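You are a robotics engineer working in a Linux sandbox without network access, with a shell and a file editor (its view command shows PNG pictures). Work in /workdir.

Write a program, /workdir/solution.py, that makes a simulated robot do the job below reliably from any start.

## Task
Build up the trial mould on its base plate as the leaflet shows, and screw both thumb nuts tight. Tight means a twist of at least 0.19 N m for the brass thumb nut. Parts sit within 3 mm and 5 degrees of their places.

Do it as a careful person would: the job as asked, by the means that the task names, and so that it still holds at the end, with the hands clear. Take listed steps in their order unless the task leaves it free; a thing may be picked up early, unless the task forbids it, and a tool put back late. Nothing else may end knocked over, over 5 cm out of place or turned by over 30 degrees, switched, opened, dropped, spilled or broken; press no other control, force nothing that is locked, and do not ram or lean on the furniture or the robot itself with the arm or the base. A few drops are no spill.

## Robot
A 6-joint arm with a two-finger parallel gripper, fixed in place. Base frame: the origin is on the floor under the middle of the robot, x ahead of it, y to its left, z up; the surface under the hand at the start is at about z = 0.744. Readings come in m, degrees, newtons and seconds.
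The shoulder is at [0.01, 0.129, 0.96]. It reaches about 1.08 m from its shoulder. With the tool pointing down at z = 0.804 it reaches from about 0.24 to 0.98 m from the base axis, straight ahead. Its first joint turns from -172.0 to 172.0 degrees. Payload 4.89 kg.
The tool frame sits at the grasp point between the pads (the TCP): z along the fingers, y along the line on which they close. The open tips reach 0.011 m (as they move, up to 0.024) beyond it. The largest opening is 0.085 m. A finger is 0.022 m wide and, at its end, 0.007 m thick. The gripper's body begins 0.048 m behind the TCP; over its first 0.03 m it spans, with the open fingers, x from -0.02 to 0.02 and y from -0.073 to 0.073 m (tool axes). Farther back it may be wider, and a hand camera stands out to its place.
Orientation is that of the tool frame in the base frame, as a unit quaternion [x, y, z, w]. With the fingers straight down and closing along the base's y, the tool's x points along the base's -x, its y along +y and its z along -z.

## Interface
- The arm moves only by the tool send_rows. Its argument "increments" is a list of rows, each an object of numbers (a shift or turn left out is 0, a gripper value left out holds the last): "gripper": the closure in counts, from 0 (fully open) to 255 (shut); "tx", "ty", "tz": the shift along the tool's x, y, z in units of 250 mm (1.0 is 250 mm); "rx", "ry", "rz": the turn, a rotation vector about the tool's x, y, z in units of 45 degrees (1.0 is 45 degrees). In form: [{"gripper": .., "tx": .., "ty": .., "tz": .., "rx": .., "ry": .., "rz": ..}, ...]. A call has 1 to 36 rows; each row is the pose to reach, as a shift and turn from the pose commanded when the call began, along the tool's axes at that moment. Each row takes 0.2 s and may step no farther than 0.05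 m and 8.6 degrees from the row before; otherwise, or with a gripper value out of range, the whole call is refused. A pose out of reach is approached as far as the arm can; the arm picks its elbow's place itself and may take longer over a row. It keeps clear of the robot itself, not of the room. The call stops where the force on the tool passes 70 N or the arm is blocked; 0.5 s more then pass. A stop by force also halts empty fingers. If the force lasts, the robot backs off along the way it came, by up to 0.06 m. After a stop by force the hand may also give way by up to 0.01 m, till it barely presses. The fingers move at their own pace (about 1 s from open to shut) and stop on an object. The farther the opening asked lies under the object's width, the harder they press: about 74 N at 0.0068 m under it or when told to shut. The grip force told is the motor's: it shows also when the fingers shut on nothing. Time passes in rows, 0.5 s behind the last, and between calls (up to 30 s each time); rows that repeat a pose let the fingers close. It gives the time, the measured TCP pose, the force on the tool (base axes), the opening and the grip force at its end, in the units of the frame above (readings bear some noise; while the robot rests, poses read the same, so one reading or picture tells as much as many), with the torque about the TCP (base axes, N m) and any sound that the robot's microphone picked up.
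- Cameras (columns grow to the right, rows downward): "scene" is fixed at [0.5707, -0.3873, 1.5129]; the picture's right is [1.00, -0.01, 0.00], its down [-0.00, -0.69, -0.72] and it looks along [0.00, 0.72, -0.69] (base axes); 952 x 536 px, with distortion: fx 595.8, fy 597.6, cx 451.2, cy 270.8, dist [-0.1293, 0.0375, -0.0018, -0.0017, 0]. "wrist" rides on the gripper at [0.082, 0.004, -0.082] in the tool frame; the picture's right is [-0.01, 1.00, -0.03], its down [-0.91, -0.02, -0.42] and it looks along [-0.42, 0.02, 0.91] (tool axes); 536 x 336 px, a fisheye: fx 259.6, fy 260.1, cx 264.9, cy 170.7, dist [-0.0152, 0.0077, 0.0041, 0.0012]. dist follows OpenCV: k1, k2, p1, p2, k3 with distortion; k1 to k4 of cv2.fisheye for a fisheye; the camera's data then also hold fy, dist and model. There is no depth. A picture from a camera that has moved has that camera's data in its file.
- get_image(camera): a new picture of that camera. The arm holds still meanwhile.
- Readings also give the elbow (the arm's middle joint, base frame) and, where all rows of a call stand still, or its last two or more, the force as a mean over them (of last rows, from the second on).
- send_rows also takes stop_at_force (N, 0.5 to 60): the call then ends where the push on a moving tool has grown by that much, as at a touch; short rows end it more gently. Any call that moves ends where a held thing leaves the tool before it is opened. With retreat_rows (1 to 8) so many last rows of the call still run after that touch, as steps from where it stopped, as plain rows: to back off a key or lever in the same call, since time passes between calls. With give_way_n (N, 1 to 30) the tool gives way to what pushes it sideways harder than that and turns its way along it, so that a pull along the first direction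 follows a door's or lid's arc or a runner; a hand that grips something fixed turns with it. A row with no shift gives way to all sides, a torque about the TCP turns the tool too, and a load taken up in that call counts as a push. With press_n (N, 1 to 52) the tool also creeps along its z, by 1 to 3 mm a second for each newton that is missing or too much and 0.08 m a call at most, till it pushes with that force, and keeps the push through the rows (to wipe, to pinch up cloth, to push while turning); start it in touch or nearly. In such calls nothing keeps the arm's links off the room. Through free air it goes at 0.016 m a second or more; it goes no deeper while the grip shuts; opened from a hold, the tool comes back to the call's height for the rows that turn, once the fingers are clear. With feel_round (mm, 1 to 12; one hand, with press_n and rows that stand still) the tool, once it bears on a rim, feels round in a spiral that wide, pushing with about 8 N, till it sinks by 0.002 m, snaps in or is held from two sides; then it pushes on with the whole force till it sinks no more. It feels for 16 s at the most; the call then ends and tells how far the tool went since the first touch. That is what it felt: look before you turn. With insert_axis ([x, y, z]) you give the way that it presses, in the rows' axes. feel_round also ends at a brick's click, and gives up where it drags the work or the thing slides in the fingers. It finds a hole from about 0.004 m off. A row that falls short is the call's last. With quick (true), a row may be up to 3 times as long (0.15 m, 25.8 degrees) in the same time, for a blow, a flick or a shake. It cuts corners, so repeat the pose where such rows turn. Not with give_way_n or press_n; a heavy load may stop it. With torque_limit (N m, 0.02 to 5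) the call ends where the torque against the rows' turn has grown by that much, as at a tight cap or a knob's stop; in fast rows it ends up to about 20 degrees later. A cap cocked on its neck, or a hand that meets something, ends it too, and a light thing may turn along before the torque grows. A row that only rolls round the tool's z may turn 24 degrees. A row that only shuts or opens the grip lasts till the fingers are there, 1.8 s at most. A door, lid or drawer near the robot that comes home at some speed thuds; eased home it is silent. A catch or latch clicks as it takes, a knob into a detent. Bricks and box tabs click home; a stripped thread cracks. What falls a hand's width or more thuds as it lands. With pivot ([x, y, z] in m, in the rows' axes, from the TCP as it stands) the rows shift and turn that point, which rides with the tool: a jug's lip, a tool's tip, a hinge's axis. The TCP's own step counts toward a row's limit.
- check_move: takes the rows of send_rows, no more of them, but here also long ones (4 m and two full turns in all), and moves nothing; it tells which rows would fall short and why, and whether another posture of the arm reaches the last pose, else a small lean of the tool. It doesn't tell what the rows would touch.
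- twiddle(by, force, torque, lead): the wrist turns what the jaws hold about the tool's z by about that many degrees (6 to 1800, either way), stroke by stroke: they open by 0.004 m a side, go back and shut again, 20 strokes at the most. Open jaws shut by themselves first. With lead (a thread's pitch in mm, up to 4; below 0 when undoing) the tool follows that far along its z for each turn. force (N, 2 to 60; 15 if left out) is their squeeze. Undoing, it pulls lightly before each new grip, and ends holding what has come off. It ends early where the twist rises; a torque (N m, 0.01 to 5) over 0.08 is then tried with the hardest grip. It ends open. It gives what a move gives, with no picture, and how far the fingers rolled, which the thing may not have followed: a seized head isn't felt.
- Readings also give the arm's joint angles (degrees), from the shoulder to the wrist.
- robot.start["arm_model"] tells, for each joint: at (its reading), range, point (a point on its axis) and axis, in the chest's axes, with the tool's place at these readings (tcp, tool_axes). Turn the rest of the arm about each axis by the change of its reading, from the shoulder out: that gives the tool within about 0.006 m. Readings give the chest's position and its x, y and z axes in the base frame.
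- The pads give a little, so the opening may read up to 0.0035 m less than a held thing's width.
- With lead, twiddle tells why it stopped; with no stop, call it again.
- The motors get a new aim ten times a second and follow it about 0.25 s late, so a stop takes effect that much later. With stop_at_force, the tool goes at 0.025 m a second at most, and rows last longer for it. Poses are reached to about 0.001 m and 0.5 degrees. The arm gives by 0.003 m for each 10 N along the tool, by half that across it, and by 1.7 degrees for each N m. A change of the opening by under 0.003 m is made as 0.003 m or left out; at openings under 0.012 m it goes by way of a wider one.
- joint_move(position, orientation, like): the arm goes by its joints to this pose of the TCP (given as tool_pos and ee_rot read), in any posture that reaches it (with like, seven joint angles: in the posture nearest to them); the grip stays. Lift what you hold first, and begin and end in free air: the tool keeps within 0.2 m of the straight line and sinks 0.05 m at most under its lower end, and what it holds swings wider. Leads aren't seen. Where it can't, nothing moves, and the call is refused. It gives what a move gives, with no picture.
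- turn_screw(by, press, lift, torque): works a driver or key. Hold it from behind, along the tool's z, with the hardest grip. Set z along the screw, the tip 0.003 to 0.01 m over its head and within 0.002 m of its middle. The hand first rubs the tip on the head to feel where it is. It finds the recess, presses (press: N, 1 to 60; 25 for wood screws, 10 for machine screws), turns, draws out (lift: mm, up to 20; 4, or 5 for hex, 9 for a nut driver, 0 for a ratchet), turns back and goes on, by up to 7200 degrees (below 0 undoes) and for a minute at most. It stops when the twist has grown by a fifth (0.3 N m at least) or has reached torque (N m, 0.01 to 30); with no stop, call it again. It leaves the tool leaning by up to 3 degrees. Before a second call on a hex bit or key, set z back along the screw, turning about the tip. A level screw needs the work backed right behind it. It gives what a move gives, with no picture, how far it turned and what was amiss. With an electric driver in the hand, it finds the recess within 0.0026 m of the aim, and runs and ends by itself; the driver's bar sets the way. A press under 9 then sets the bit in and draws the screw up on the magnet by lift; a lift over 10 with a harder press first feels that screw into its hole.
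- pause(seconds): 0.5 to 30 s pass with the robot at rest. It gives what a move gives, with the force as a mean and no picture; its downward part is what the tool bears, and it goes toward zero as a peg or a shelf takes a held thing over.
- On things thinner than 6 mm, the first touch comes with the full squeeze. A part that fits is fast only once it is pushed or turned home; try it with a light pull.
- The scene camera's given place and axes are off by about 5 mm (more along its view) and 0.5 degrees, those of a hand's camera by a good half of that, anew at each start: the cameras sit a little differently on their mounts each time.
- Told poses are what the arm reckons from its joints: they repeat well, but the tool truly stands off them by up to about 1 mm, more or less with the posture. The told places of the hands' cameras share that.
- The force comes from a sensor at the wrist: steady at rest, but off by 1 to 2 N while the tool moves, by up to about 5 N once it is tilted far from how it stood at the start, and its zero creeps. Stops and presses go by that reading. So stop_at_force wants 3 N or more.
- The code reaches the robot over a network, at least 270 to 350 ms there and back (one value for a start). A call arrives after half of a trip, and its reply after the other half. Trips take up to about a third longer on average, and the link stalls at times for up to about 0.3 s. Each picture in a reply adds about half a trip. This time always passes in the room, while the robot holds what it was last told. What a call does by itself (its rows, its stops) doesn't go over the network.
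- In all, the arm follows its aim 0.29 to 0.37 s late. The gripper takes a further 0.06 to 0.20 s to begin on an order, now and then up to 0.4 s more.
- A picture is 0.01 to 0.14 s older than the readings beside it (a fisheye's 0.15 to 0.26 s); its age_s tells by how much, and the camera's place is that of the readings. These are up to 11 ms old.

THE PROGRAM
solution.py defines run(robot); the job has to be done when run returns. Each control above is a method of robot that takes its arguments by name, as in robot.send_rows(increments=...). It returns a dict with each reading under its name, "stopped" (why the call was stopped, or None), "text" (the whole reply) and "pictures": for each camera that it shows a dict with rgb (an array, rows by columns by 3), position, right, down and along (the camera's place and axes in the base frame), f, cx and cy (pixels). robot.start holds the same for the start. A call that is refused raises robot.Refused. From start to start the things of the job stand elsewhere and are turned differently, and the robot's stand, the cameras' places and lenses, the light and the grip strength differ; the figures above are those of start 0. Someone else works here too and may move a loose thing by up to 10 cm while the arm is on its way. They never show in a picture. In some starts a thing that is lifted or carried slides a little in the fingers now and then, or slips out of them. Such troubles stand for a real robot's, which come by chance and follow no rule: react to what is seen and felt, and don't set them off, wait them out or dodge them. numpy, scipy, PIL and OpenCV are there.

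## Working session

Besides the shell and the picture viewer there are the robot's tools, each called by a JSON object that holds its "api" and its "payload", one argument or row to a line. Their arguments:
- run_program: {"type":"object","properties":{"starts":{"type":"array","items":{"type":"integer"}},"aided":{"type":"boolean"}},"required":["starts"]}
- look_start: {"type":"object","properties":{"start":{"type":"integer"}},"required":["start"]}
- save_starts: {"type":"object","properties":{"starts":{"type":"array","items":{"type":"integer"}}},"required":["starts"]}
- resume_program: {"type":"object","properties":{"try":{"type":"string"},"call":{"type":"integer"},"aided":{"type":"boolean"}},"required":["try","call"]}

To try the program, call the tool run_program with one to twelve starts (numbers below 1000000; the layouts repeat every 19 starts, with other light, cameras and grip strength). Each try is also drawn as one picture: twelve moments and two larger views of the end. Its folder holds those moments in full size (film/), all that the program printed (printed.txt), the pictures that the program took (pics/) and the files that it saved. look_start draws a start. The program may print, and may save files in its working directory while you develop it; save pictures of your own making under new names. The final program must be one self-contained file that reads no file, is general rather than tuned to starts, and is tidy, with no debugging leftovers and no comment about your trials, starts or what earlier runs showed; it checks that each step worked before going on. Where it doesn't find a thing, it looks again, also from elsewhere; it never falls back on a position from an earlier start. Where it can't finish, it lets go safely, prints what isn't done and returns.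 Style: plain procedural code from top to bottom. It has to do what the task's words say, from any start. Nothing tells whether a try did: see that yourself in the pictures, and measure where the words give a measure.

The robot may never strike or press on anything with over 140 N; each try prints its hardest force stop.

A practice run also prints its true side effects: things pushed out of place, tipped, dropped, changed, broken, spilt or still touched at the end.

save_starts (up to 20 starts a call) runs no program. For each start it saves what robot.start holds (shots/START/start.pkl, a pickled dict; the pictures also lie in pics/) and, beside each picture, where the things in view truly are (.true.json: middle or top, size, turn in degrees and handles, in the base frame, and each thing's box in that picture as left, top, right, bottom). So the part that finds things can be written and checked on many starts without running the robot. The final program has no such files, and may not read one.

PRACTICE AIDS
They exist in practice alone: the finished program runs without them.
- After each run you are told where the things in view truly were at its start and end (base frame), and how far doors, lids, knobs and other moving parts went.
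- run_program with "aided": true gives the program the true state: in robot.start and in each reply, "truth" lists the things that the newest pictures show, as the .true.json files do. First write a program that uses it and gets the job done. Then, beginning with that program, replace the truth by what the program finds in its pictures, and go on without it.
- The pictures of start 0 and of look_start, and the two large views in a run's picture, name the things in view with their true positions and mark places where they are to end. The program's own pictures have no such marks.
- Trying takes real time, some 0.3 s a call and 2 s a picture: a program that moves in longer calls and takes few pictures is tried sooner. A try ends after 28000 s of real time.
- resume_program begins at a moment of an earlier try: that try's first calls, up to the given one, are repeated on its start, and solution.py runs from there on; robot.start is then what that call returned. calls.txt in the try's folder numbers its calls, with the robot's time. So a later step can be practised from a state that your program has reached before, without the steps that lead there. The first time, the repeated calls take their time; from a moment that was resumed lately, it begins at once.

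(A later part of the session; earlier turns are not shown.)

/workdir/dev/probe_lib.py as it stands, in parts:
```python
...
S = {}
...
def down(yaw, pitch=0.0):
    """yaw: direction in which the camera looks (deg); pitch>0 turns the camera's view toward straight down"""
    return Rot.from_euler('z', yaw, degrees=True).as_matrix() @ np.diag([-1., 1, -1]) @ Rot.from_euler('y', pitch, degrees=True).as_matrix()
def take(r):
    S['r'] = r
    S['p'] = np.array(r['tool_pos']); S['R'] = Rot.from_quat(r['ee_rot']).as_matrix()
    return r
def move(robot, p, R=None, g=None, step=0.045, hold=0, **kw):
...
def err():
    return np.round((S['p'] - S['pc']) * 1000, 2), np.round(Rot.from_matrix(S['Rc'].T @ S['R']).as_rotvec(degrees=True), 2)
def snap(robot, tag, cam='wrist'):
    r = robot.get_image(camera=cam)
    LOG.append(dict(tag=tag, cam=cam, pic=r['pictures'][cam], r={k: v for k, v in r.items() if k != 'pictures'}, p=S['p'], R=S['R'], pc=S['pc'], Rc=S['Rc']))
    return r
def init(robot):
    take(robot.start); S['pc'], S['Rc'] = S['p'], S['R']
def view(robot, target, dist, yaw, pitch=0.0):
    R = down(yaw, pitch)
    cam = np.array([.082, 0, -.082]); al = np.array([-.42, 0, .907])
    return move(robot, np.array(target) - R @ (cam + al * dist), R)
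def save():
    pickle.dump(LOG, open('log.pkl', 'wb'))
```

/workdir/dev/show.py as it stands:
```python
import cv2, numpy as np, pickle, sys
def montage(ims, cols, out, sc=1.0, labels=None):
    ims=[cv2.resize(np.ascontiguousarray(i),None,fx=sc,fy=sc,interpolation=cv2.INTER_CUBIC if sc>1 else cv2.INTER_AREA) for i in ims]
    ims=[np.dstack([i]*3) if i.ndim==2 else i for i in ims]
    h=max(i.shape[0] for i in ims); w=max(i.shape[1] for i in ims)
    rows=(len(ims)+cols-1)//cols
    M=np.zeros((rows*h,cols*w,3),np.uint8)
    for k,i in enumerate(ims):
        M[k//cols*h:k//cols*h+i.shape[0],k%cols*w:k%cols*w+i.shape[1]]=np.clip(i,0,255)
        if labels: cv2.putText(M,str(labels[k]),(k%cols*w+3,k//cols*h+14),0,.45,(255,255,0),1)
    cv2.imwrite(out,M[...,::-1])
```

View /workdir/v/a.png

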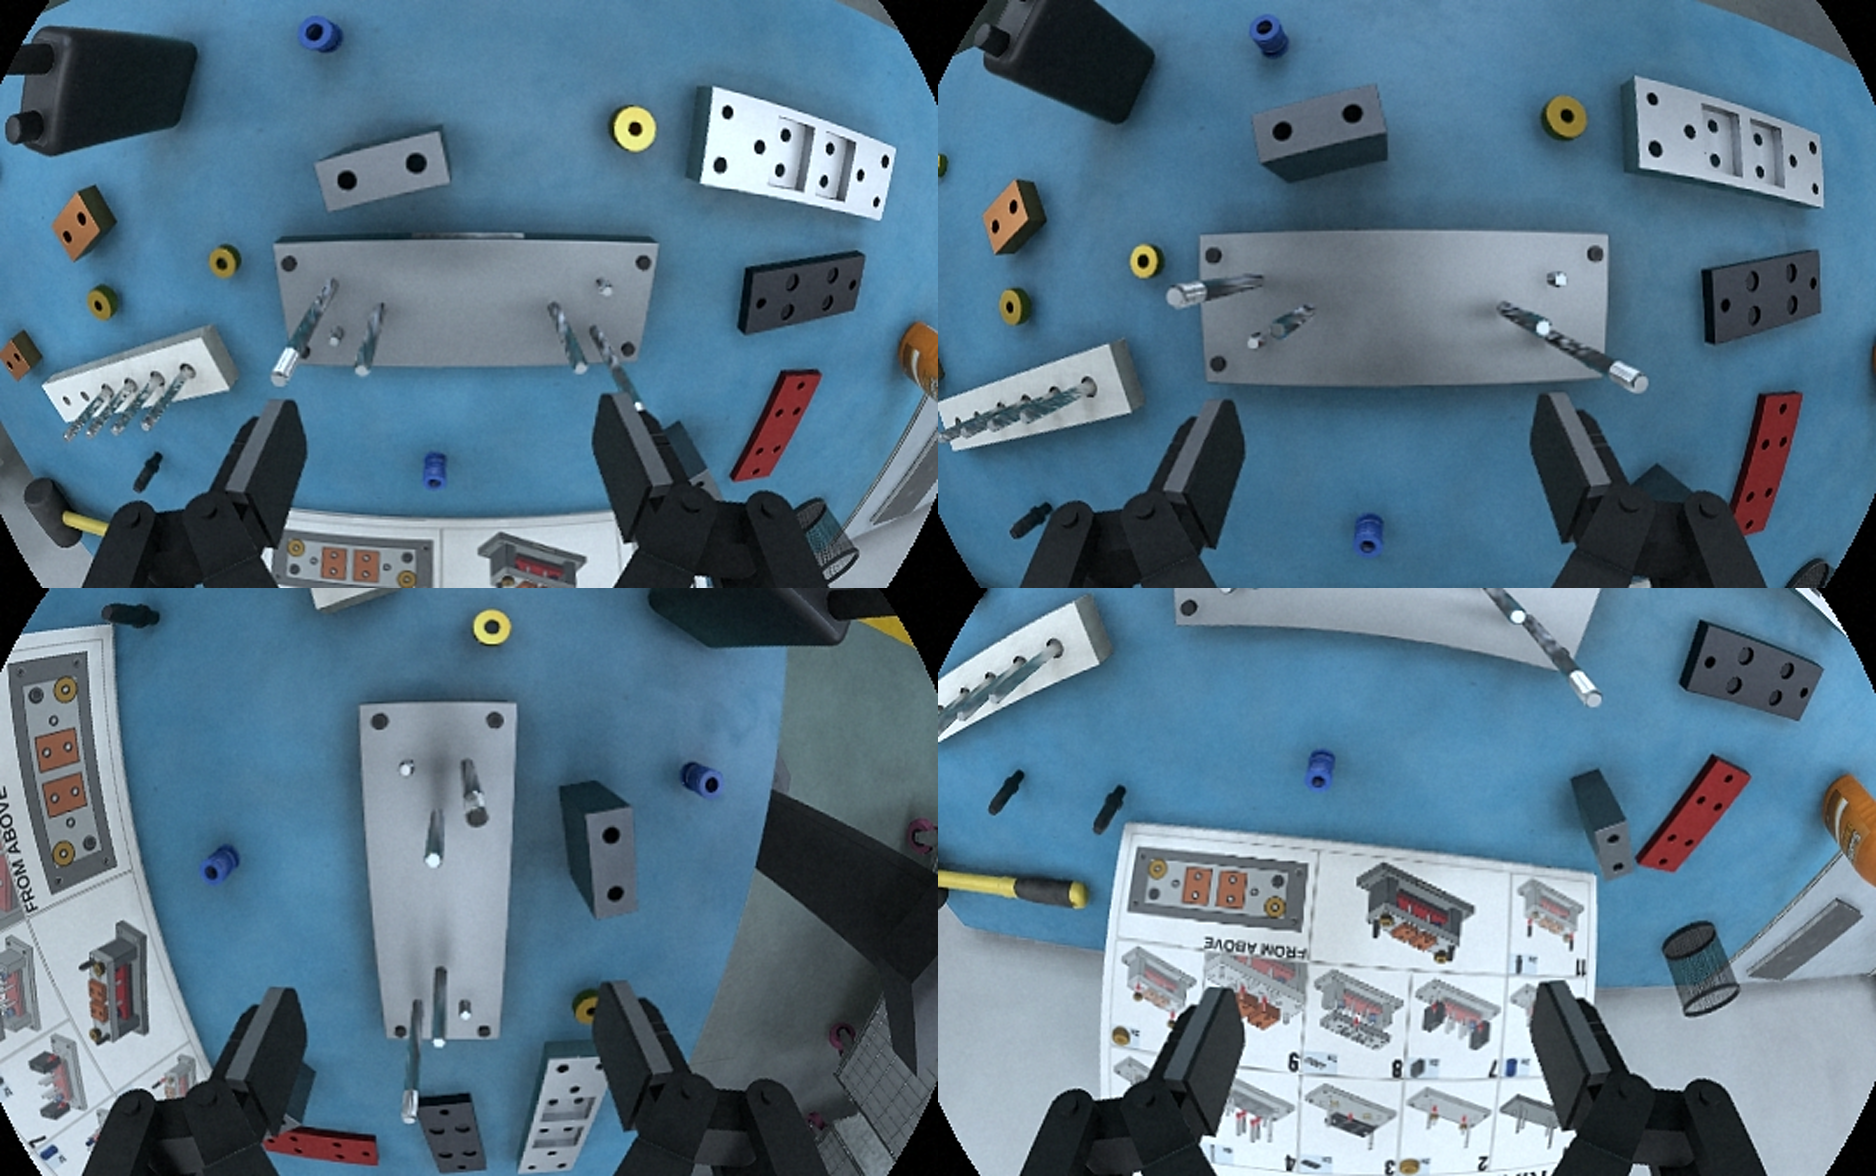

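View /workdir/v/b.png

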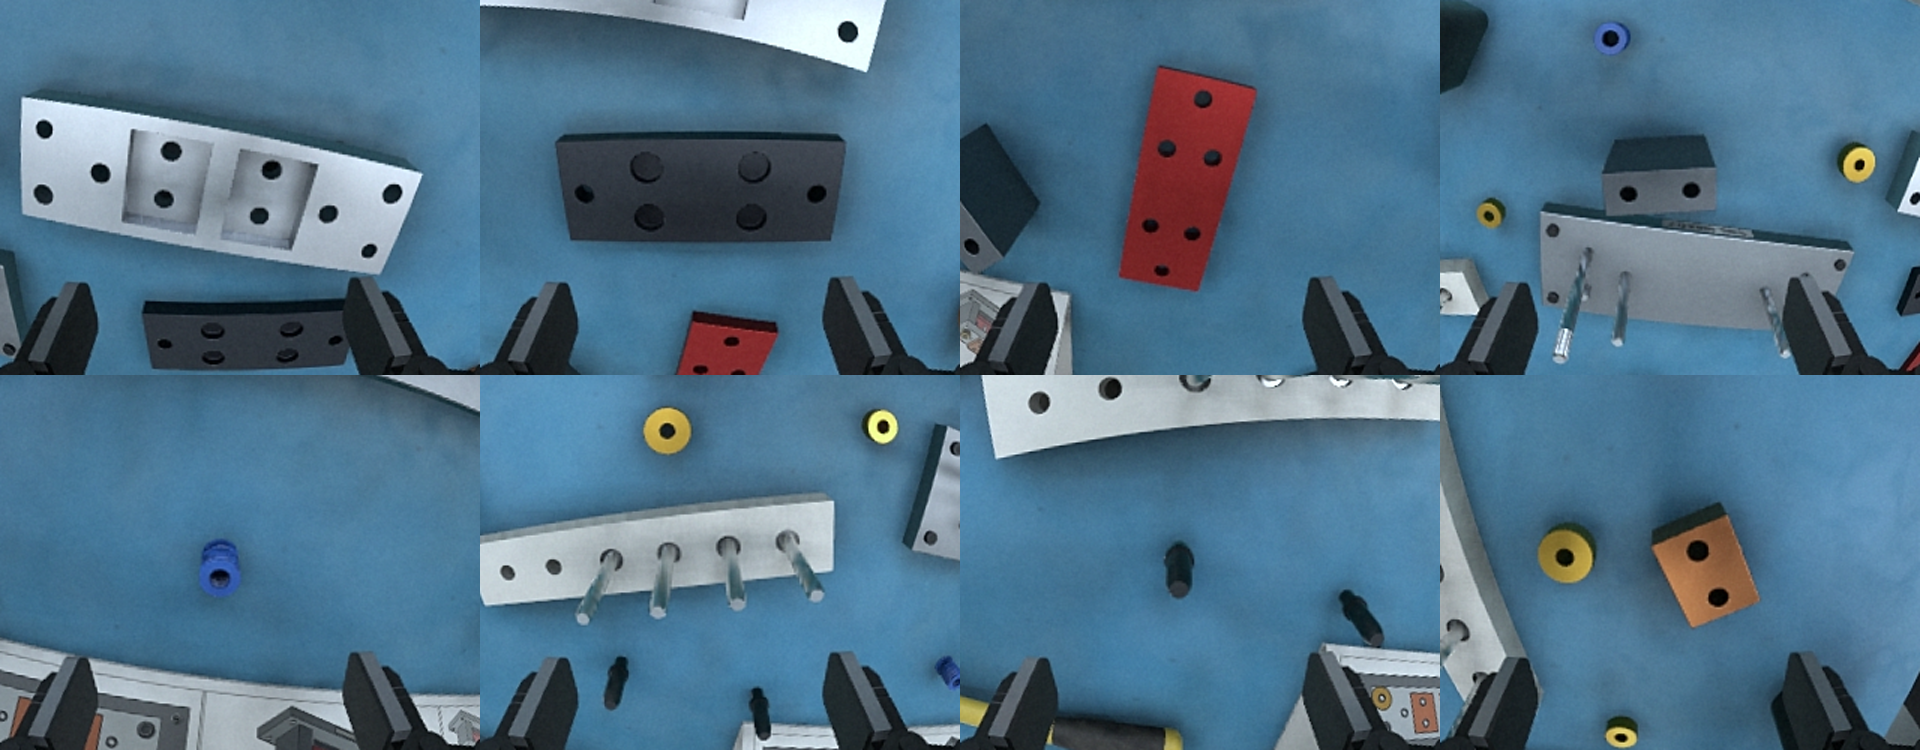

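View /workdir/runs/002_start0/film.png

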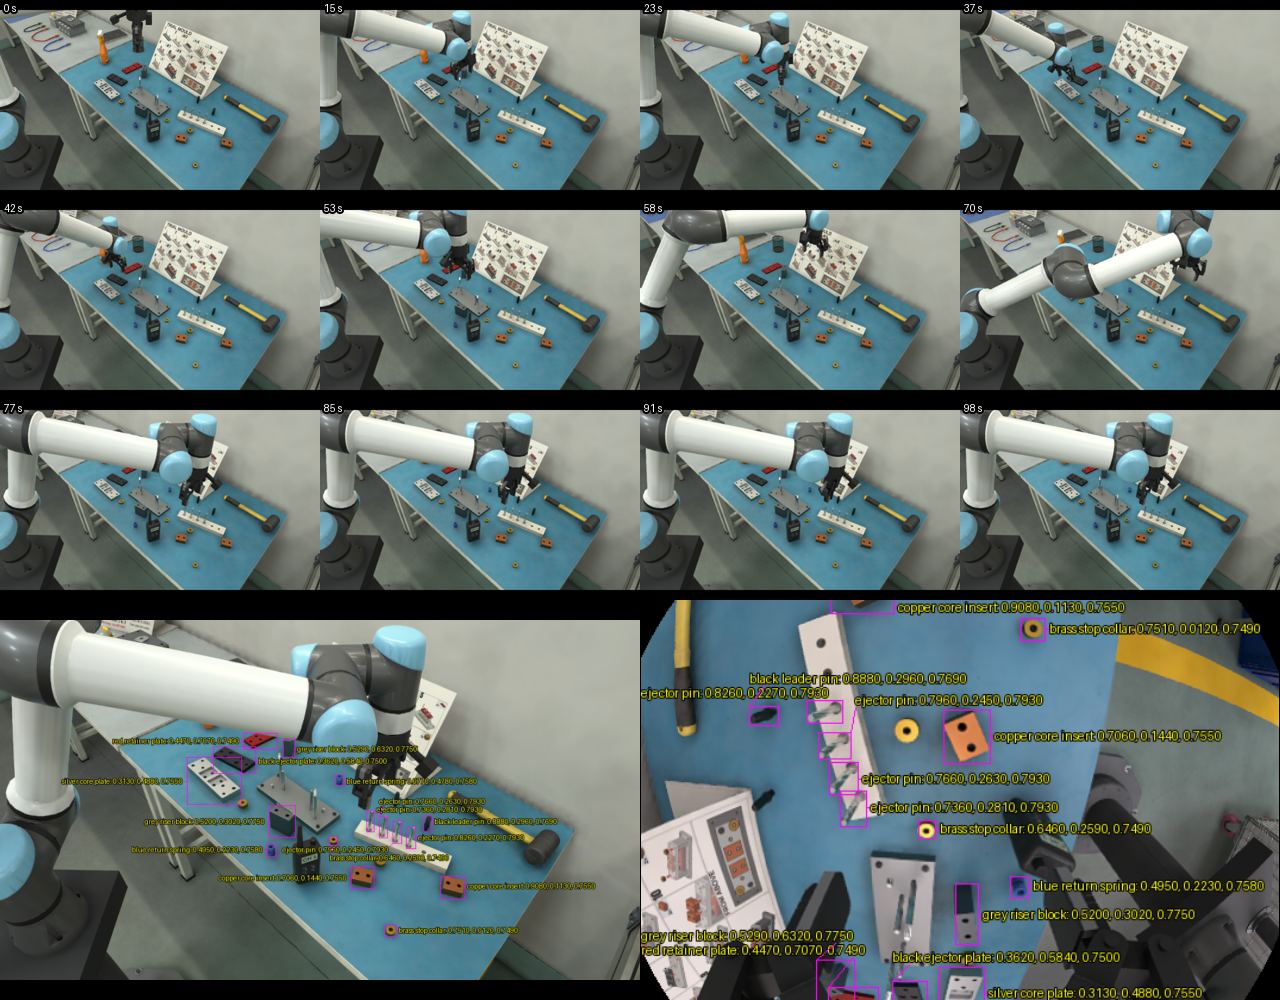

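```bash
cd /workdir && cat > dev/cam.py <<'EOF'
import numpy as np, cv2
from scipy.spatial.transform import Rotation as Rot
class Cam:
    def __init__(s, pic, corr=None):
        s.pic=pic; s.rgb=pic['rgb']; s.p=np.array(pic['position'],float)
        R=np.column_stack([pic['right'],pic['down'],pic['along']]); u,_,vt=np.linalg.svd(R); s.R=u@vt
        s.f=np.array([pic['f'],pic['fy']]); s.c=np.array([pic['cx'],pic['cy']]); s.d=np.array(pic['dist'],float); s.fish=pic['model']=='fisheye'
        if corr is not None:
            s.p=s.p+s.R@corr[:3]; s.R=s.R@Rot.from_rotvec(corr[3:6]).as_matrix()
            if len(corr)>6: s.f=s.f*(1+corr[6])
            if len(corr)>8: s.c=s.c+corr[7:9]
            if len(corr)>9: s.d=s.d.copy(); s.d[0]+=corr[9]
    def proj(s,P):
        q=(np.asarray(P,float)-s.p)@s.R; k=s.d
        if s.fish:
            r=np.hypot(q[...,0],q[...,1])+1e-12; t=np.arctan2(r,q[...,2]); t2=t*t
            td=t*(1+t2*(k[0]+t2*(k[1]+t2*(k[2]+t2*k[3]))))
            return q[...,:2]*(td/r)[...,None]*s.f+s.c
        x=q[...,0]/q[...,2]; y=q[...,1]/q[...,2]; r2=x*x+y*y; a=1+r2*(k[0]+r2*(k[1]+r2*k[4]))
        return np.stack([x*a+2*k[2]*x*y+k[3]*(r2+2*x*x), y*a+k[2]*(r2+2*y*y)+2*k[3]*x*y],-1)*s.f+s.c
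    def ray(s,uv):
        m=(np.asarray(uv,float)-s.c)/s.f; k=s.d
        if s.fish:
            td=np.linalg.norm(m,axis=-1)+1e-12; t=td.copy()
            for _ in range(8):
                t2=t*t; t=td/(1+t2*(k[0]+t2*(k[1]+t2*(k[2]+t2*k[3]))))
            q=np.concatenate([m*(np.sin(t)/td)[...,None],np.cos(t)[...,None]],-1)
        else:
            u=cv2.undistortPoints(m.reshape(-1,1,2),np.eye(3),k).reshape(m.shape)
            q=np.concatenate([u,np.ones(u.shape[:-1]+(1,))],-1); q/=np.linalg.norm(q,axis=-1,keepdims=True)
        return q@s.R.T
    def on(s,uv,z):
        r=s.ray(uv); return s.p+r*((z-s.p[2])/r[...,2])[...,None]
    def rect(s,o,ex,ey,w,h,res):
        a,b=np.meshgrid((np.arange(w)-(w-1)/2)*res,(np.arange(h)-(h-1)/2)*res)
        uv=s.proj(np.array(o)+a[...,None]*np.array(ex)+b[...,None]*np.array(ey)).astype(np.float32)
        return cv2.remap(s.rgb,uv[...,0],uv[...,1],cv2.INTER_CUBIC)
def tri(cams,uvs):
    A=np.zeros((3,3));b=np.zeros(3)
    for c,uv in zip(cams,uvs):
        r=c.ray(uv);M=np.eye(3)-np.outer(r,r);A+=M;b+=M@c.p
    return np.linalg.solve(A,b)
EOF
python3 -c "
import sys; sys.path.insert(0,'dev')
from show import *; from cam import *
np.set_printoptions(precision=4,suppress=True)
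L=pickle.load(open('runs/002_start0/log.pkl','rb'))
C=[Cam(L[i]['pic']) for i in (1,2,3)]
off=np.array([[0,0],[938,0],[0,588]])
P={}
for n,uv in dict(b1=[(288,263),(1213,255),(495,720)],b2=[(643,262),(1594,253),(484,1031)],b3=[(627,349),(1592,360),(399,1031)],b4=[(304,354),(1217,363),(378,721)],post1=[(362,372),(1278,332),(432,859)],post2=[(582,369),(1543,328),(439,1042)],stud1=[(280,380),(1176,295),(476,817)],dowel1=[(334,341),(1254,343),(405,770)]).items():
    P[n]=tri(C,(np.array(uv)-off+.5)/1.75-.5); print(n,P[n])
c=(P['b1']+P['b2']+P['b3']+P['b4'])/4; e=P['b1']+P['b4']-P['b2']-P['b3']; yaw=np.arctan2(e[1],e[0]); print(c,np.degrees(yaw))
for n in P: print(n,Rot.from_euler('z',-yaw).apply(P[n]-c))
for l in L[:18]:
    c=Cam(l['pic']); print(l['R'].T@(c.p-l['p']), Rot.from_matrix(l['R'].T@c.R).as_rotvec(degrees=True), l['pic']['age_s'])
"
```

```text
b1 [0.6066 0.2951 0.7578]
b2 [0.4572 0.45   0.759 ]
b3 [0.5015 0.494  0.7576]
b4 [0.6511 0.3386 0.7586]
post1 [0.5917 0.3568 0.8239]
post2 [0.5173 0.4326 0.8254]
stud1 [0.5991 0.3247 0.8565]
dowel1 [0.6228 0.347  0.7673]
[0.5541 0.3944 0.7583] -46.053744648586175
b1 [ 0.1079 -0.0311 -0.0005]
b2 [-0.1072 -0.0312  0.0007]
b3 [-0.1082  0.0312 -0.0006]
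b4 [0.1076 0.0311 0.0004]
post1 [0.0532 0.001  0.0657]
post2 [-0.053   0.      0.0671]
stud1 [ 0.0814 -0.016   0.0983]
dowel1 [0.0819 0.0166 0.009 ]
[ 0.0822  0.0048 -0.0818] [-20.8373 -18.4276  89.4704] 0.168
[ 0.0817  0.0047 -0.0813] [-20.7922 -18.4143  89.4042] 0.164
[ 0.0823  0.0046 -0.0805] [-21.0368 -18.4706  89.4628] 0.173
[ 0.0822  0.0047 -0.0819] [-20.9613 -18.4347  89.4827] 0.181
[ 0.0824  0.0043 -0.0815] [-20.7919 -18.3737  89.3894] 0.184
[ 0.082   0.0042 -0.0815] [-20.7856 -18.5796  89.5216] 0.184
[ 0.0822  0.0042 -0.0816] [-20.8147 -18.3966  89.5315] 0.172
[ 0.0825  0.0048 -0.0814] [-20.9511 -18.4385  89.5716] 0.159
[ 0.0825  0.0049 -0.0816] [-20.8792 -18.4     89.4888] 0.161
[ 0.0819  0.0047 -0.0819] [-20.8456 -18.4287  89.4547] 0.174
[ 0.0824  0.0046 -0.0815] [-20.9354 -18.4268  89.4815] 0.178
[ 0.0823  0.0046 -0.0815] [-20.9419 -18.426   89.4791] 0.187
[ 0.0825  0.0044 -0.0811] [-20.9484 -18.4289  89.4717] 0.16
[ 0.0821  0.0045 -0.0814] [-20.9109 -18.2968  89.4903] 0.181
[ 0.0823  0.0044 -0.0819] [-20.9673 -18.4177  89.4914] 0.187
[ 0.0825  0.0045 -0.0814] [-20.9866 -18.3516  89.4918] 0.184
[ 0.0828  0.0051 -0.081 ] [-20.8901 -18.3953  89.4671] 0.174
[ 0.0822  0.0045 -0.0819] [-20.9142 -18.5099  89.3483] 0.182
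```

```bash
cd /workdir && cat > dev/p2.py <<'EOF'
def run(robot):
    np.set_printoptions(precision=4, suppress=True, linewidth=200)
    init(robot)
    sc = robot.start['pictures']['scene']
    # hand seen from the scene camera
    for yaw in (0, 90):
        move(robot, [.60, .02, 1.08], down(yaw)); snap(robot, 'hand', 'scene')
    move(robot, [.60, .02, 1.08], down(90), g=200); snap(robot, 'hand', 'scene'); snap(robot,'fingers')
    Rt = Rot.from_euler('x', -40, degrees=True).as_matrix()
    move(robot, [.60, -.08, 1.08], Rt @ down(90)); snap(robot, 'hand', 'scene')
    move(robot, [.60, -.08, 1.08], Rt @ down(0)); snap(robot, 'hand', 'scene')
    B = np.array([.5541, .3944, .7583]); Rb = Rot.from_euler('z', -46.05, degrees=True).as_matrix()
    move(robot, [.55, .39, 1.05], down(44), g=0)
    r = view(robot, B, .25, 44); print('settle', r['time_s'], err())
    for i in range(3):
        r = snap(robot, 'settle'); print(r['pictures']['wrist']['position'], r['pictures']['wrist']['along'])
        r = take(robot.pause(seconds=.5)); print(r['time_s'], err(), r['ft_force'])
    for d in [.0002] * 5 + [-.0002] * 5:
        r = move(robot, S['pc'] + [d, 0, 0]); e = err()
        q = snap(robot, 'step'); print('step', S['pc'], S['p'], e, q['pictures']['wrist']['position'], r['ft_force'])
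    for yaw, dist, pitch in [(44, .22, 25), (134, .25, 10), (-46, .25, 10), (-130, .25, 0), (-130, .23, 25), (0,.25,0), (90,.25,0), (44, .28, -20)]:
        r = view(robot, B, dist, yaw, pitch); take(robot.pause(seconds=.5)); snap(robot, 'base')
    # close-ups from the side
    for loc, tcp, yaw in [('stud', B + Rb @ [.075, .015, .075], 44), ('stud', B + Rb @ [.066, .03, .045], 44)]:
        move(robot, [tcp[0], tcp[1], .92], down(yaw))
        r = move(robot, tcp, down(yaw), stop_at_force=5); take(robot.pause(seconds=.5)); snap(robot, loc)
        move(robot, [tcp[0], tcp[1], .92], down(yaw))
    for loc, tcp, yaw in [('pin', [.766,.263,.83], 149), ('leader', [.888,.296,.78], 20)]:
        move(robot, [tcp[0], tcp[1], .92], down(yaw))
        r = move(robot, tcp, down(yaw), stop_at_force=5); take(robot.pause(seconds=.5)); snap(robot, loc)
        move(robot, [tcp[0], tcp[1], .92], down(yaw))
    # tips against the table
    move(robot, [.76, .38, .92], down(44))
    for g in (0, 50, 100, 150, 200, 240):
        move(robot, [.76, .38, .775], g=g, hold=2)
        r = move(robot, [.76, .38, .745], step=.001, stop_at_force=4)
        print('touch', g, r['width'], r['tool_pos'], r['ft_force'], r['time_s'])
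        if g == 0: print(r['text'])
        r = take(robot.pause(seconds=.5)); print('   ', r['tool_pos'], r['ft_force'])
        S['pc'] = S['p']; S['Rc'] = down(44)
        r = move(robot, [.76, .38, .775]); print('   back', err())
    save()
EOF
cat dev/probe_lib.py dev/p2.py > solution.py
```

```text
(no output)
```

{"api": "run_program", "payload": {
  "starts": [0]
}}

```text
start 0: the program ran to its end; ended at 173 s after 108 calls; force stops 0; side effects: none; picture: runs/003_start0/film.png
truly, at the start (base frame, m): black ejector plate middle [0.362, 0.584, 0.75], turned -37.0 degrees; red retainer plate middle [0.447, 0.707, 0.749], turned 40.0 degrees; silver core plate middle [0.313, 0.488, 0.755], turned 132.0 degrees; ejector pin middle [0.736, 0.281, 0.793], turned 93.0 degrees; ejector pin middle [0.766, 0.263, 0.793], turned 162.0 degrees; ejector pin middle [0.796, 0.245, 0.793], turned 74.0 degrees; ejector pin middle [0.826, 0.227, 0.793], turned 97.0 degrees; brass stop collar middle [0.751, 0.012, 0.749], turned 4.0 degrees; blue return spring middle [0.677, 0.478, 0.758], turned 135.0 degrees; grey riser block middle [0.529, 0.632, 0.775], turned 171.0 degrees; copper core insert middle [0.908, 0.113, 0.755], turned -110.0 degrees; black leader pin middle [0.888, 0.296, 0.769], turned 161.0 degrees; brass stop collar middle [0.646, 0.259, 0.749], turned -18.0 degrees; blue return spring middle [0.495, 0.223, 0.758], turned -99.0 degrees; grey riser block middle [0.52, 0.302, 0.775], turned 56.0 degrees; copper core insert middle [0.706, 0.144, 0.755], turned 73.0 degrees
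truly, at the end (base frame, m): black ejector plate middle [0.362, 0.584, 0.75], turned -37.0 degrees; silver core plate middle [0.313, 0.488, 0.755], turned 132.0 degrees; ejector pin middle [0.736, 0.281, 0.793], turned 93.0 degrees; ejector pin middle [0.766, 0.263, 0.793], turned 162.0 degrees; ejector pin middle [0.796, 0.245, 0.793], turned 74.0 degrees; ejector pin middle [0.826, 0.227, 0.793], turned 97.0 degrees; brass stop collar middle [0.751, 0.012, 0.749], turned 4.0 degrees; blue return spring middle [0.677, 0.478, 0.758], turned 135.0 degrees; grey riser block middle [0.529, 0.632, 0.775], turned 171.0 degrees; copper core insert middle [0.908, 0.113, 0.755], turned -110.0 degrees; black leader pin middle [0.888, 0.296, 0.769], turned 161.0 degrees; brass stop collar middle [0.646, 0.259, 0.749], turned -18.0 degrees; blue return spring middle [0.495, 0.223, 0.758], turned -99.0 degrees; grey riser block middle [0.52, 0.302, 0.775], turned 56.0 degrees; copper core insert middle [0.706, 0.144, 0.755], turned 73.0 degrees; black leader pin middle [0.823, 0.384, 0.769], turned -67.0 degrees
was asked; the commanded pose now lies on the row's line, as far along as the tool got
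touch 0 0.0849 [0.7596, 0.3799, 0.7545] [-0.4, -0.3, 0.4] 131.9
time_s: 131.9
tool_pos: [0.7596, 0.3799, 0.7545]
ee_rot: [-0.373, 0.928, 0.001, 0.002]
ft_force: [-0.4, -0.3, 0.4]
wrist_torque: [0.05, -0.08, 0.02]
width: 0.0849
finger_force: 0.1
joint angles: [18.8, 55.4, 0.0, 66.1, 121.7, 89.9, -25.0]
elbow: [0.3891, 0.1189, 1.2011]
joints allow a turn about the tool's z of: [200.0, -150.0]
chest position: [0.0, 0.0, 0.9599]
chest axes: [[1.0, 0.0, 0.0], [0.0, 1.0, 0.0], [0.0, 0.0, 1.0]]
stopped in row 26: the force on the tool changed by as much as was asked; the commanded pose now lies on the row's line, as far along as the tool got
    [0.7596, 0.38, 0.7545] [-0.5, -0.2, 0.4]
   back (array([-0.4, -0.2,  0.1]), array([ 0.13, -0.32,  0.21]))
STOP stopped in row 19: the force on the tool changed by as much as was asked; the commanded pose now lies on the row's line, as far along as the tool got
touch 50 0.0688 [0.7604, 0.3798, 0.7601] [-0.5, -0.2, 0.6] 140.8
    [0.7604, 0.3798, 0.7601] [-0.6, 0.2, 0.5]
   back (array([-0.6,  0. , -0.2]), array([ 0.13, -0.32, -0.31]))
STOP stopped in row 14: the force on the tool changed by as much as was asked; the commanded pose now lies on the row's line, as far along as the tool got
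touch 100 0.052 [0.7602, 0.3798, 0.7641] [-0.2, 0.3, 0.5] 148.7
    [0.7602, 0.3799, 0.7641] [-0.6, 0.4, 0.4]
   back (array([ 0.1, -0.1,  0. ]), array([ 0.13, -0.32, -0.31]))
STOP stopped in row 13: the force on the tool changed by as much as was asked; the commanded pose now lies on the row's line, as far along as the tool got
touch 150 0.0347 [0.7598, 0.3798, 0.7667] [-0.3, 0.1, 0.4] 156.4
    [0.7598, 0.3798, 0.7667] [-0.6, 0.2, -0.2]
   back (array([ 0. , -0.4, -0.1]), array([ 0.13, -0.32, -0.31]))
STOP stopped in row 12: the force on the tool changed by as much as was asked; the commanded pose now lies on the row's line, as far along as the tool got
touch 200 0.0179 [0.7597, 0.3805, 0.7676] [-0.7, 0.5, 0.6] 163.8
    [0.7598, 0.3805, 0.7676] [-1.2, 0.4, 0.2]
   back (array([-0.4, -0.4, -0.2]), array([ 0.13, -0.32, -0.31]))
STOP stopped in row 10: the force on the tool changed by as much as was asked; the commanded pose now lies on the row's line, as far along as the tool got
touch 240 0.006 [0.7602, 0.3794, 0.7677] [-0.7, 0.4, 0.7] 170.8
    [0.7602, 0.3795, 0.7677] [-0.7, 0.2, 0.6]
   back (array([ 0.1,  0.7, -0.1]), array([ 0.13, -0.32, -0.31]))
```

```bash
cd /workdir; d=$(ls -d runs/* | tail -1); echo $d; head -60 $d/printed.txt
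```

```text
runs/003_start0
settle 20.6 (array([ 0.14, -0.12, -0.15]), array([ 0.15, -0.06,  0.1 ]))
[0.4753 0.3245 0.9845] [ 0.2891  0.3092 -0.9059]
22.3 (array([ 0.14, -0.12,  0.05]), array([ 0.15, -0.06,  0.1 ])) [0.0, 0.0, -0.1]
[0.4753 0.3245 0.9847] [ 0.2891  0.3092 -0.9059]
24.0 (array([ 0.14, -0.12,  0.15]), array([ 0.15, -0.06,  0.1 ])) [-0.1, 0.1, -0.2]
[0.4753 0.3245 0.9847] [ 0.2891  0.3093 -0.9059]
25.8 (array([ 0.14, -0.12,  0.15]), array([ 0.15, -0.06,  0.1 ])) [-0.2, 0.0, -0.3]
step [0.5378 0.3784 0.903 ] [0.5377 0.3783 0.9032] (array([-0.06, -0.12,  0.15]), array([ 0.15, -0.06,  0.1 ])) [0.4753 0.3245 0.9847] [-0.2, 0.0, -0.1]
step [0.538  0.3784 0.903 ] [0.5377 0.3783 0.9032] (array([-0.26, -0.12,  0.15]), array([ 0.15, -0.06,  0.1 ])) [0.4753 0.3245 0.9847] [-0.2, 0.2, -0.2]
step [0.5382 0.3784 0.903 ] [0.5377 0.3783 0.9032] (array([-0.46, -0.12,  0.15]), array([ 0.15, -0.06,  0.1 ])) [0.4753 0.3245 0.9847] [-0.3, 0.1, -0.1]
step [0.5384 0.3784 0.903 ] [0.5388 0.3783 0.9033] (array([ 0.44, -0.12,  0.25]), array([ 0.15, -0.06,  0.1 ])) [0.4765 0.3246 0.9847] [0.1, 0.2, 0.1]
step [0.5386 0.3784 0.903 ] [0.5388 0.3783 0.9033] (array([ 0.24, -0.12,  0.25]), array([ 0.15, -0.06,  0.1 ])) [0.4764 0.3246 0.9847] [-0.3, 0.4, -0.3]
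step [0.5384 0.3784 0.903 ] [0.5388 0.3783 0.9033] (array([ 0.44, -0.12,  0.25]), array([ 0.15, -0.06,  0.1 ])) [0.4764 0.3246 0.9847] [-0.1, 0.0, -0.1]
step [0.5382 0.3784 0.903 ] [0.5388 0.3783 0.9033] (array([ 0.64, -0.12,  0.25]), array([ 0.15, -0.06,  0.1 ])) [0.4764 0.3246 0.9847] [-0.1, 0.2, 0.1]
step [0.538  0.3784 0.903 ] [0.5377 0.3783 0.9029] (array([-0.26, -0.12, -0.15]), array([ 0.15, -0.06,  0.1 ])) [0.4753 0.3245 0.9849] [-0.2, 0.3, -0.1]
step [0.5378 0.3784 0.903 ] [0.5378 0.3783 0.903 ] (array([ 0.04, -0.12, -0.05]), array([ 0.15, -0.06,  0.1 ])) [0.4753 0.3245 0.9849] [-0.2, 0.1, -0.5]
step [0.5376 0.3784 0.903 ] [0.5378 0.3783 0.903 ] (array([ 0.24, -0.12, -0.05]), array([ 0.15, -0.06,  0.1 ])) [0.4753 0.3245 0.9849] [-0.2, 0.1, -0.3]
STOP stopped in row 3: the force on the tool changed by as much as was asked; the commanded pose now lies on the row's line, as far along as the tool got
STOP stopped in row 26: the force on the tool changed by as much as was asked; the commanded pose now lies on the row's line, as far along as the tool got
touch 0 0.0849 [0.7596, 0.3799, 0.7545] [-0.4, -0.3, 0.4] 131.9
time_s: 131.9
tool_pos: [0.7596, 0.3799, 0.7545]
ee_rot: [-0.373, 0.928, 0.001, 0.002]
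ft_force: [-0.4, -0.3, 0.4]
wrist_torque: [0.05, -0.08, 0.02]
width: 0.0849
finger_force: 0.1
joint angles: [18.8, 55.4, 0.0, 66.1, 121.7, 89.9, -25.0]
elbow: [0.3891, 0.1189, 1.2011]
joints allow a turn about the tool's z of: [200.0, -150.0]
chest position: [0.0, 0.0, 0.9599]
chest axes: [[1.0, 0.0, 0.0], [0.0, 1.0, 0.0], [0.0, 0.0, 1.0]]
stopped in row 26: the force on the tool changed by as much as was asked; the commanded pose now lies on the row's line, as far along as the tool got
    [0.7596, 0.38, 0.7545] [-0.5, -0.2, 0.4]
   back (array([-0.4, -0.2,  0.1]), array([ 0.13, -0.32,  0.21]))
STOP stopped in row 19: the force on the tool changed by as much as was asked; the commanded pose now lies on the row's line, as far along as the tool got
touch 50 0.0688 [0.7604, 0.3798, 0.7601] [-0.5, -0.2, 0.6] 140.8
    [0.7604, 0.3798, 0.7601] [-0.6, 0.2, 0.5]
   back (array([-0.6,  0. , -0.2]), array([ 0.13, -0.32, -0.31]))
STOP stopped in row 14: the force on the tool changed by as much as was asked; the commanded pose now lies on the row's line, as far along as the tool got
touch 100 0.052 [0.7602, 0.3798, 0.7641] [-0.2, 0.3, 0.5] 148.7
    [0.7602, 0.3799, 0.7641] [-0.6, 0.4, 0.4]
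   back (array([ 0.1, -0.1,  0. ]), array([ 0.13, -0.32, -0.31]))
STOP stopped in row 13: the force on the tool changed by as much as was asked; the commanded pose now lies on the row's line, as far along as the tool got
touch 150 0.0347 [0.7598, 0.3798, 0.7667] [-0.3, 0.1, 0.4] 156.4
    [0.7598, 0.3798, 0.7667] [-0.6, 0.2, -0.2]
   back (array([ 0. , -0.4, -0.1]), array([ 0.13, -0.32, -0.31]))
STOP stopped in row 12: the force on the tool changed by as much as was asked; the commanded pose now lies on the row's line, as far along as the tool got
touch 200 0.0179 [0.7597, 0.3805, 0.7676] [-0.7, 0.5, 0.6] 163.8
    [0.7598, 0.3805, 0.7676] [-1.2, 0.4, 0.2]
   back (array([-0.4, -0.4, -0.2]), array([ 0.13, -0.32, -0.31]))
STOP stopped in row 10: the force on the tool changed by as much as was asked; the commanded pose now lies on the row's line, as far along as the tool got
touch 240 0.006 [0.7602, 0.3794, 0.7677] [-0.7, 0.4, 0.7] 170.8
    [0.7602, 0.3795, 0.7677] [-0.7, 0.2, 0.6]
   back (array([ 0.1,  0.7, -0.1]), array([ 0.13, -0.32, -0.31]))
```

```bash
cd /workdir && sed -n 62,84p runs/003_start0/calls.txt | cut -c1-150; python3 -c "
import sys; sys.path.insert(0,'dev')
from show import *; from cam import *
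np.set_printoptions(precision=4,suppress=True)
L=pickle.load(open('runs/003_start0/log.pkl','rb'))
ims=[]
for l in [l for l in L if l['tag']=='hand'][3:]:
    c=Cam(l['pic']); R=l['R']; ax=0 if abs(R[0,0])>.5 else 1
    im=c.rect(l['p']-R[:,2]*.08,R[:,ax],R[:,2],600,600,.0004)
    for k in range(-120,121,20):
        cv2.putText(im,str(k),(int(300+k*2.5)-10,595),0,.35,(255,255,0)); cv2.putText(im,str(k-80),(0,int(300+k*2.5)+3),0,.35,(255,255,0))
        for j in range(-120,121,20): cv2.circle(im,(int(300+k*2.5),int(300+j*2.5)),1,(255,255,0),-1)
    ims.append((255*(im/255.)**.7).astype(np.uint8))
montage(ims,2,'v/a.png',1)
print([(l['tag'],l['p']) for l in L[-4:]])
montage([l['pic']['rgb'][90:336,140:400] for l in L[-4:]],4,'v/b.png',1.9)
"
```

```text
62 73.8 s pause
63 74.0 s get_image
64 75.8 s send_rows
65 80.2 s send_rows
66 81.5 s pause
67 81.8 s get_image
68 83.2 s send_rows
69 85.2 s send_rows
70 89.3 s send_rows
71 90.6 s pause
72 90.9 s get_image
73 94.9 s send_rows
74 99.3 s send_rows
75 103.8 s send_rows
76 105.1 s pause
77 105.4 s get_image
78 107.0 s send_rows
79 111.3 s send_rows
80 117.8 s send_rows
81 119.1 s pause
82 119.3 s get_image
83 121.2 s send_rows
84 123.8 s send_rows
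[('stud', array([0.5557, 0.4855, 0.8214])), ('stud', array([0.5376, 0.4832, 0.8337])), ('pin', array([0.7648, 0.263 , 0.8308])), ('leader', array([0.8868, 0.2963, 0.7815]))]
```

View /workdir/v/a.png

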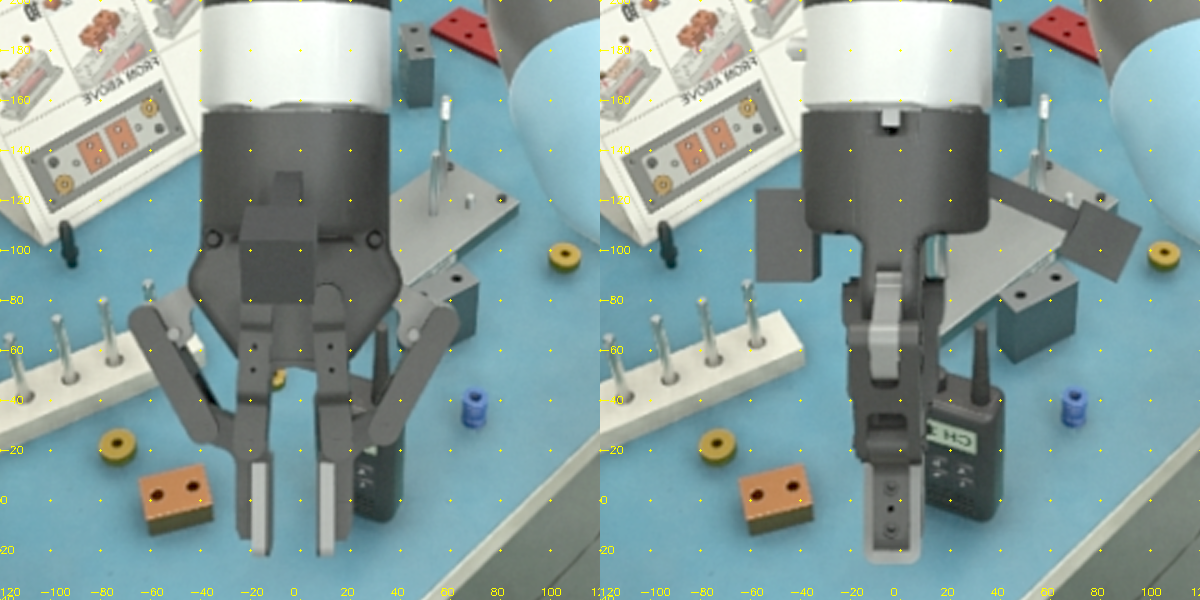

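View /workdir/v/b.png

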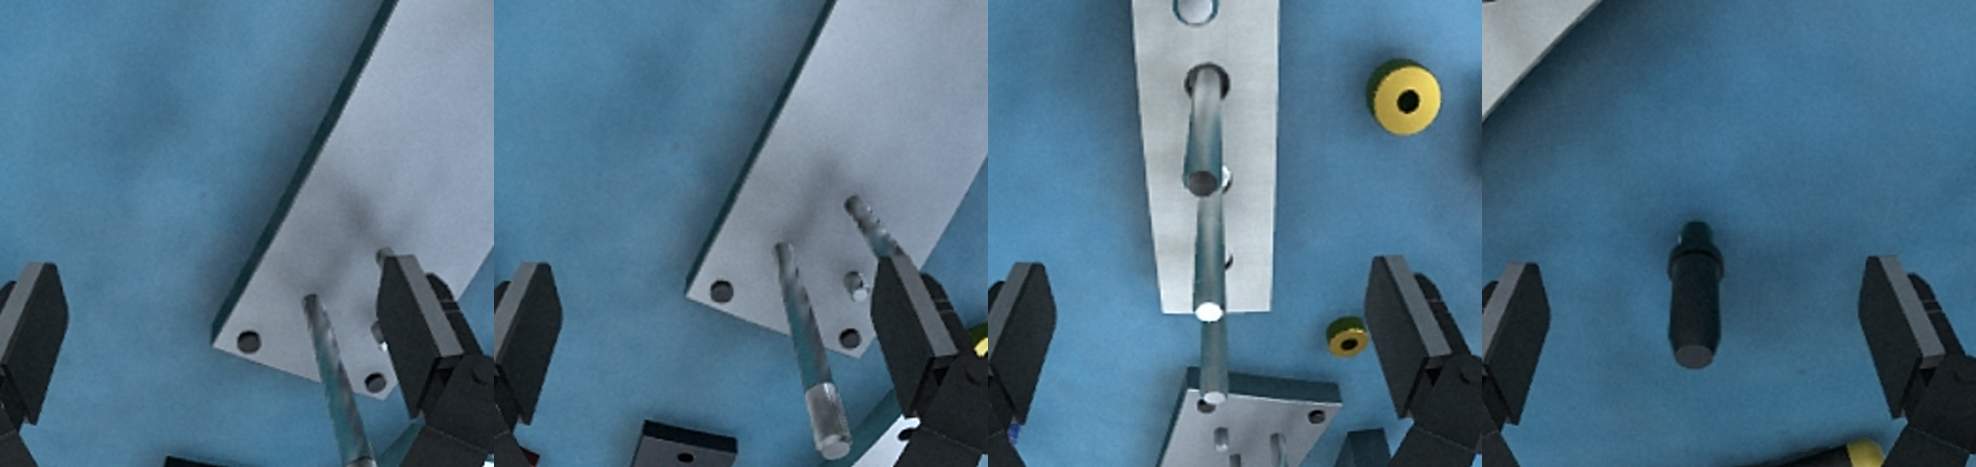

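```bash
cd /workdir && python3 -c "
import sys; sys.path.insert(0,'dev')
from show import *; from cam import *
np.set_printoptions(precision=2,suppress=True)
L=pickle.load(open('runs/003_start0/log.pkl','rb'))
for i,l in enumerate(L):
    if l['tag'] not in('step','settle','hand'): print(i,l['tag'],(l['p']-l['pc'])*1000,Rot.from_matrix(l['Rc'].T@l['R']).as_rotvec(degrees=True))
"
cat > dev/p3.py <<'EOF'
def run(robot):
    np.set_printoptions(precision=4, suppress=True, linewidth=200)
    init(robot)
    out = []
    def rec(tag):
        r = take(robot.pause(seconds=.5))
        out.append((tag, S['pc'].copy(), S['p'].copy(), S['Rc'].copy(), S['R'].copy()))
    P = np.array([.55, .39, .95])
    move(robot, P, down(30)); rec('0')
    for ax in range(3):
        for d in [.0002] * 15 + [-.0002] * 15:
            move(robot, S['pc'] + np.eye(3)[ax] * d); rec('step%d' % ax)
    rng = np.random.default_rng(0)
    for i in range(12):
        move(robot, P + rng.uniform(-.01, .01, 3)); move(robot, P); rec('again')
    for i in range(15):
        Q = P + [i * .0002, 0, 0]
        move(robot, Q + [0, 0, .005]); move(robot, Q); rec('updown')
    for i in range(15):
        move(robot, P + [0, 0, -.002 * i]); rec('descend')
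    for i in range(15):
        move(robot, P, down(30 + .15 * i)); rec('yaw')
    pickle.dump(out, open('steps.pkl', 'wb'))
    r = move(robot, P, down(-120)); r = move(robot, P, down(-160)); print(r['text'], r['stopped'], err())
EOF
cat dev/probe_lib.py dev/p3.py > solution.py
```

```text
3 fingers [-0.1  0.2 -0.2] [-0.24 -0.08 -0.08]
19 base [ 0.75  0.14 -0.42] [ 0.03 -0.07 -0.03]
20 base [ 0.23 -0.09 -0.24] [-0.05 -0.13 -0.03]
21 base [-1.93  2.49  0.36] [-19.41  -0.11 110.32]
22 base [ -1.78 -35.72   0.05] [  0.06  -0.12 111.85]
23 base [ 8.59 68.65  0.38] [-47.27  -0.03 101.65]
24 base [23.8  29.6  -7.95] [-11.52  -7.57 153.03]
25 base [-0.3  53.4  -7.95] [   2.42   11.73 -116.11]
26 base [130.67  53.99   5.69] [ -30.24    6.2  -112.92]
27 stud [-61.25 134.69 -11.9 ] [  10.12    6.46 -116.35]
28 stud [ 0.1 -0.1  0.2] [0.12 0.09 0.12]
29 pin [-1.2  0.   0.8] [ 0.44 -0.12  0.32]
30 leader [-1.2  0.3  1.5] [ 0.13 -0.09 -0.28]
```

{"api": "run_program", "payload": {
  "starts": [0]
}}

```text
start 0: the program ran to its end; ended at 393 s after 325 calls; force stops 0; side effects: none; picture: runs/004_start0/film.png
truly, at the start (base frame, m): black ejector plate middle [0.362, 0.584, 0.75], turned -37.0 degrees; red retainer plate middle [0.447, 0.707, 0.749], turned 40.0 degrees; silver core plate middle [0.313, 0.488, 0.755], turned 132.0 degrees; ejector pin middle [0.736, 0.281, 0.793], turned 93.0 degrees; ejector pin middle [0.766, 0.263, 0.793], turned 162.0 degrees; ejector pin middle [0.796, 0.245, 0.793], turned 74.0 degrees; ejector pin middle [0.826, 0.227, 0.793], turned 97.0 degrees; brass stop collar middle [0.751, 0.012, 0.749], turned 4.0 degrees; blue return spring middle [0.677, 0.478, 0.758], turned 135.0 degrees; grey riser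 block middle [0.529, 0.632, 0.775], turned 171.0 degrees; copper core insert middle [0.908, 0.113, 0.755], turned -110.0 degrees; black leader pin middle [0.888, 0.296, 0.769], turned 161.0 degrees; brass stop collar middle [0.646, 0.259, 0.749], turned -18.0 degrees; blue return spring middle [0.495, 0.223, 0.758], turned -99.0 degrees; grey riser block middle [0.52, 0.302, 0.775], turned 56.0 degrees; copper core insert middle [0.706, 0.144, 0.755], turned 73.0 degrees
truly, at the end (base frame, m): black ejector plate middle [0.362, 0.584, 0.75], turned -37.0 degrees; red retainer plate middle [0.447, 0.707, 0.749], turned 40.0 degrees; silver core plate middle [0.313, 0.488, 0.755], turned 132.0 degrees; ejector pin middle [0.736, 0.281, 0.793], turned 93.0 degrees; ejector pin middle [0.766, 0.263, 0.793], turned 162.0 degrees; ejector pin middle [0.796, 0.245, 0.793], turned 74.0 degrees; ejector pin middle [0.826, 0.227, 0.793], turned 97.0 degrees; brass stop collar middle [0.751, 0.012, 0.749], turned 4.0 degrees; blue return spring middle [0.677, 0.478, 0.758], turned 135.0 degrees; grey riser block middle [0.529, 0.632, 0.775], turned 171.0 degrees; copper core insert middle [0.908, 0.113, 0.755], turned -110.0 degrees; black leader pin middle [0.888, 0.296, 0.769], turned 161.0 degrees; brass stop collar middle [0.646, 0.259, 0.749], turned -18.0 degrees; blue return spring middle [0.495, 0.223, 0.758], turned -99.0 degrees; grey riser block middle [0.52, 0.302, 0.775], turned 56.0 degrees; copper core insert middle [0.706, 0.144, 0.755], turned 73.0 degrees
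time_s: 392.7
tool_pos: [0.5517, 0.3887, 0.9498]
ee_rot: [0.965, 0.263, -0.001, -0.004]
ft_force: [-0.6, 1.0, -0.2]
wrist_torque: [-0.17, -0.08, -0.01]
width: 0.0851
finger_force: 0.1
joint angles: [25.8, 21.5, 0.0, 93.2, 114.6, 89.6, 175.3]
elbow: [0.1971, 0.0741, 1.355]
out of reach, approached as far as the arm can: row 5 (row 5: joint 6 at its end (1 is at the shoulder); short by 0.001 m and 11.0 degrees)
joints allow a turn about the tool's z of: [0.0, -350.0]
chest position: [0.0, 0.0, 0.9599]
chest axes: [[1.0, 0.0, 0.0], [0.0, 1.0, 0.0], [0.0, 0.0, 1.0]] None (array([ 1.7, -1.3, -0.2]), array([  0.47,  -0.03, -10.49]))
```

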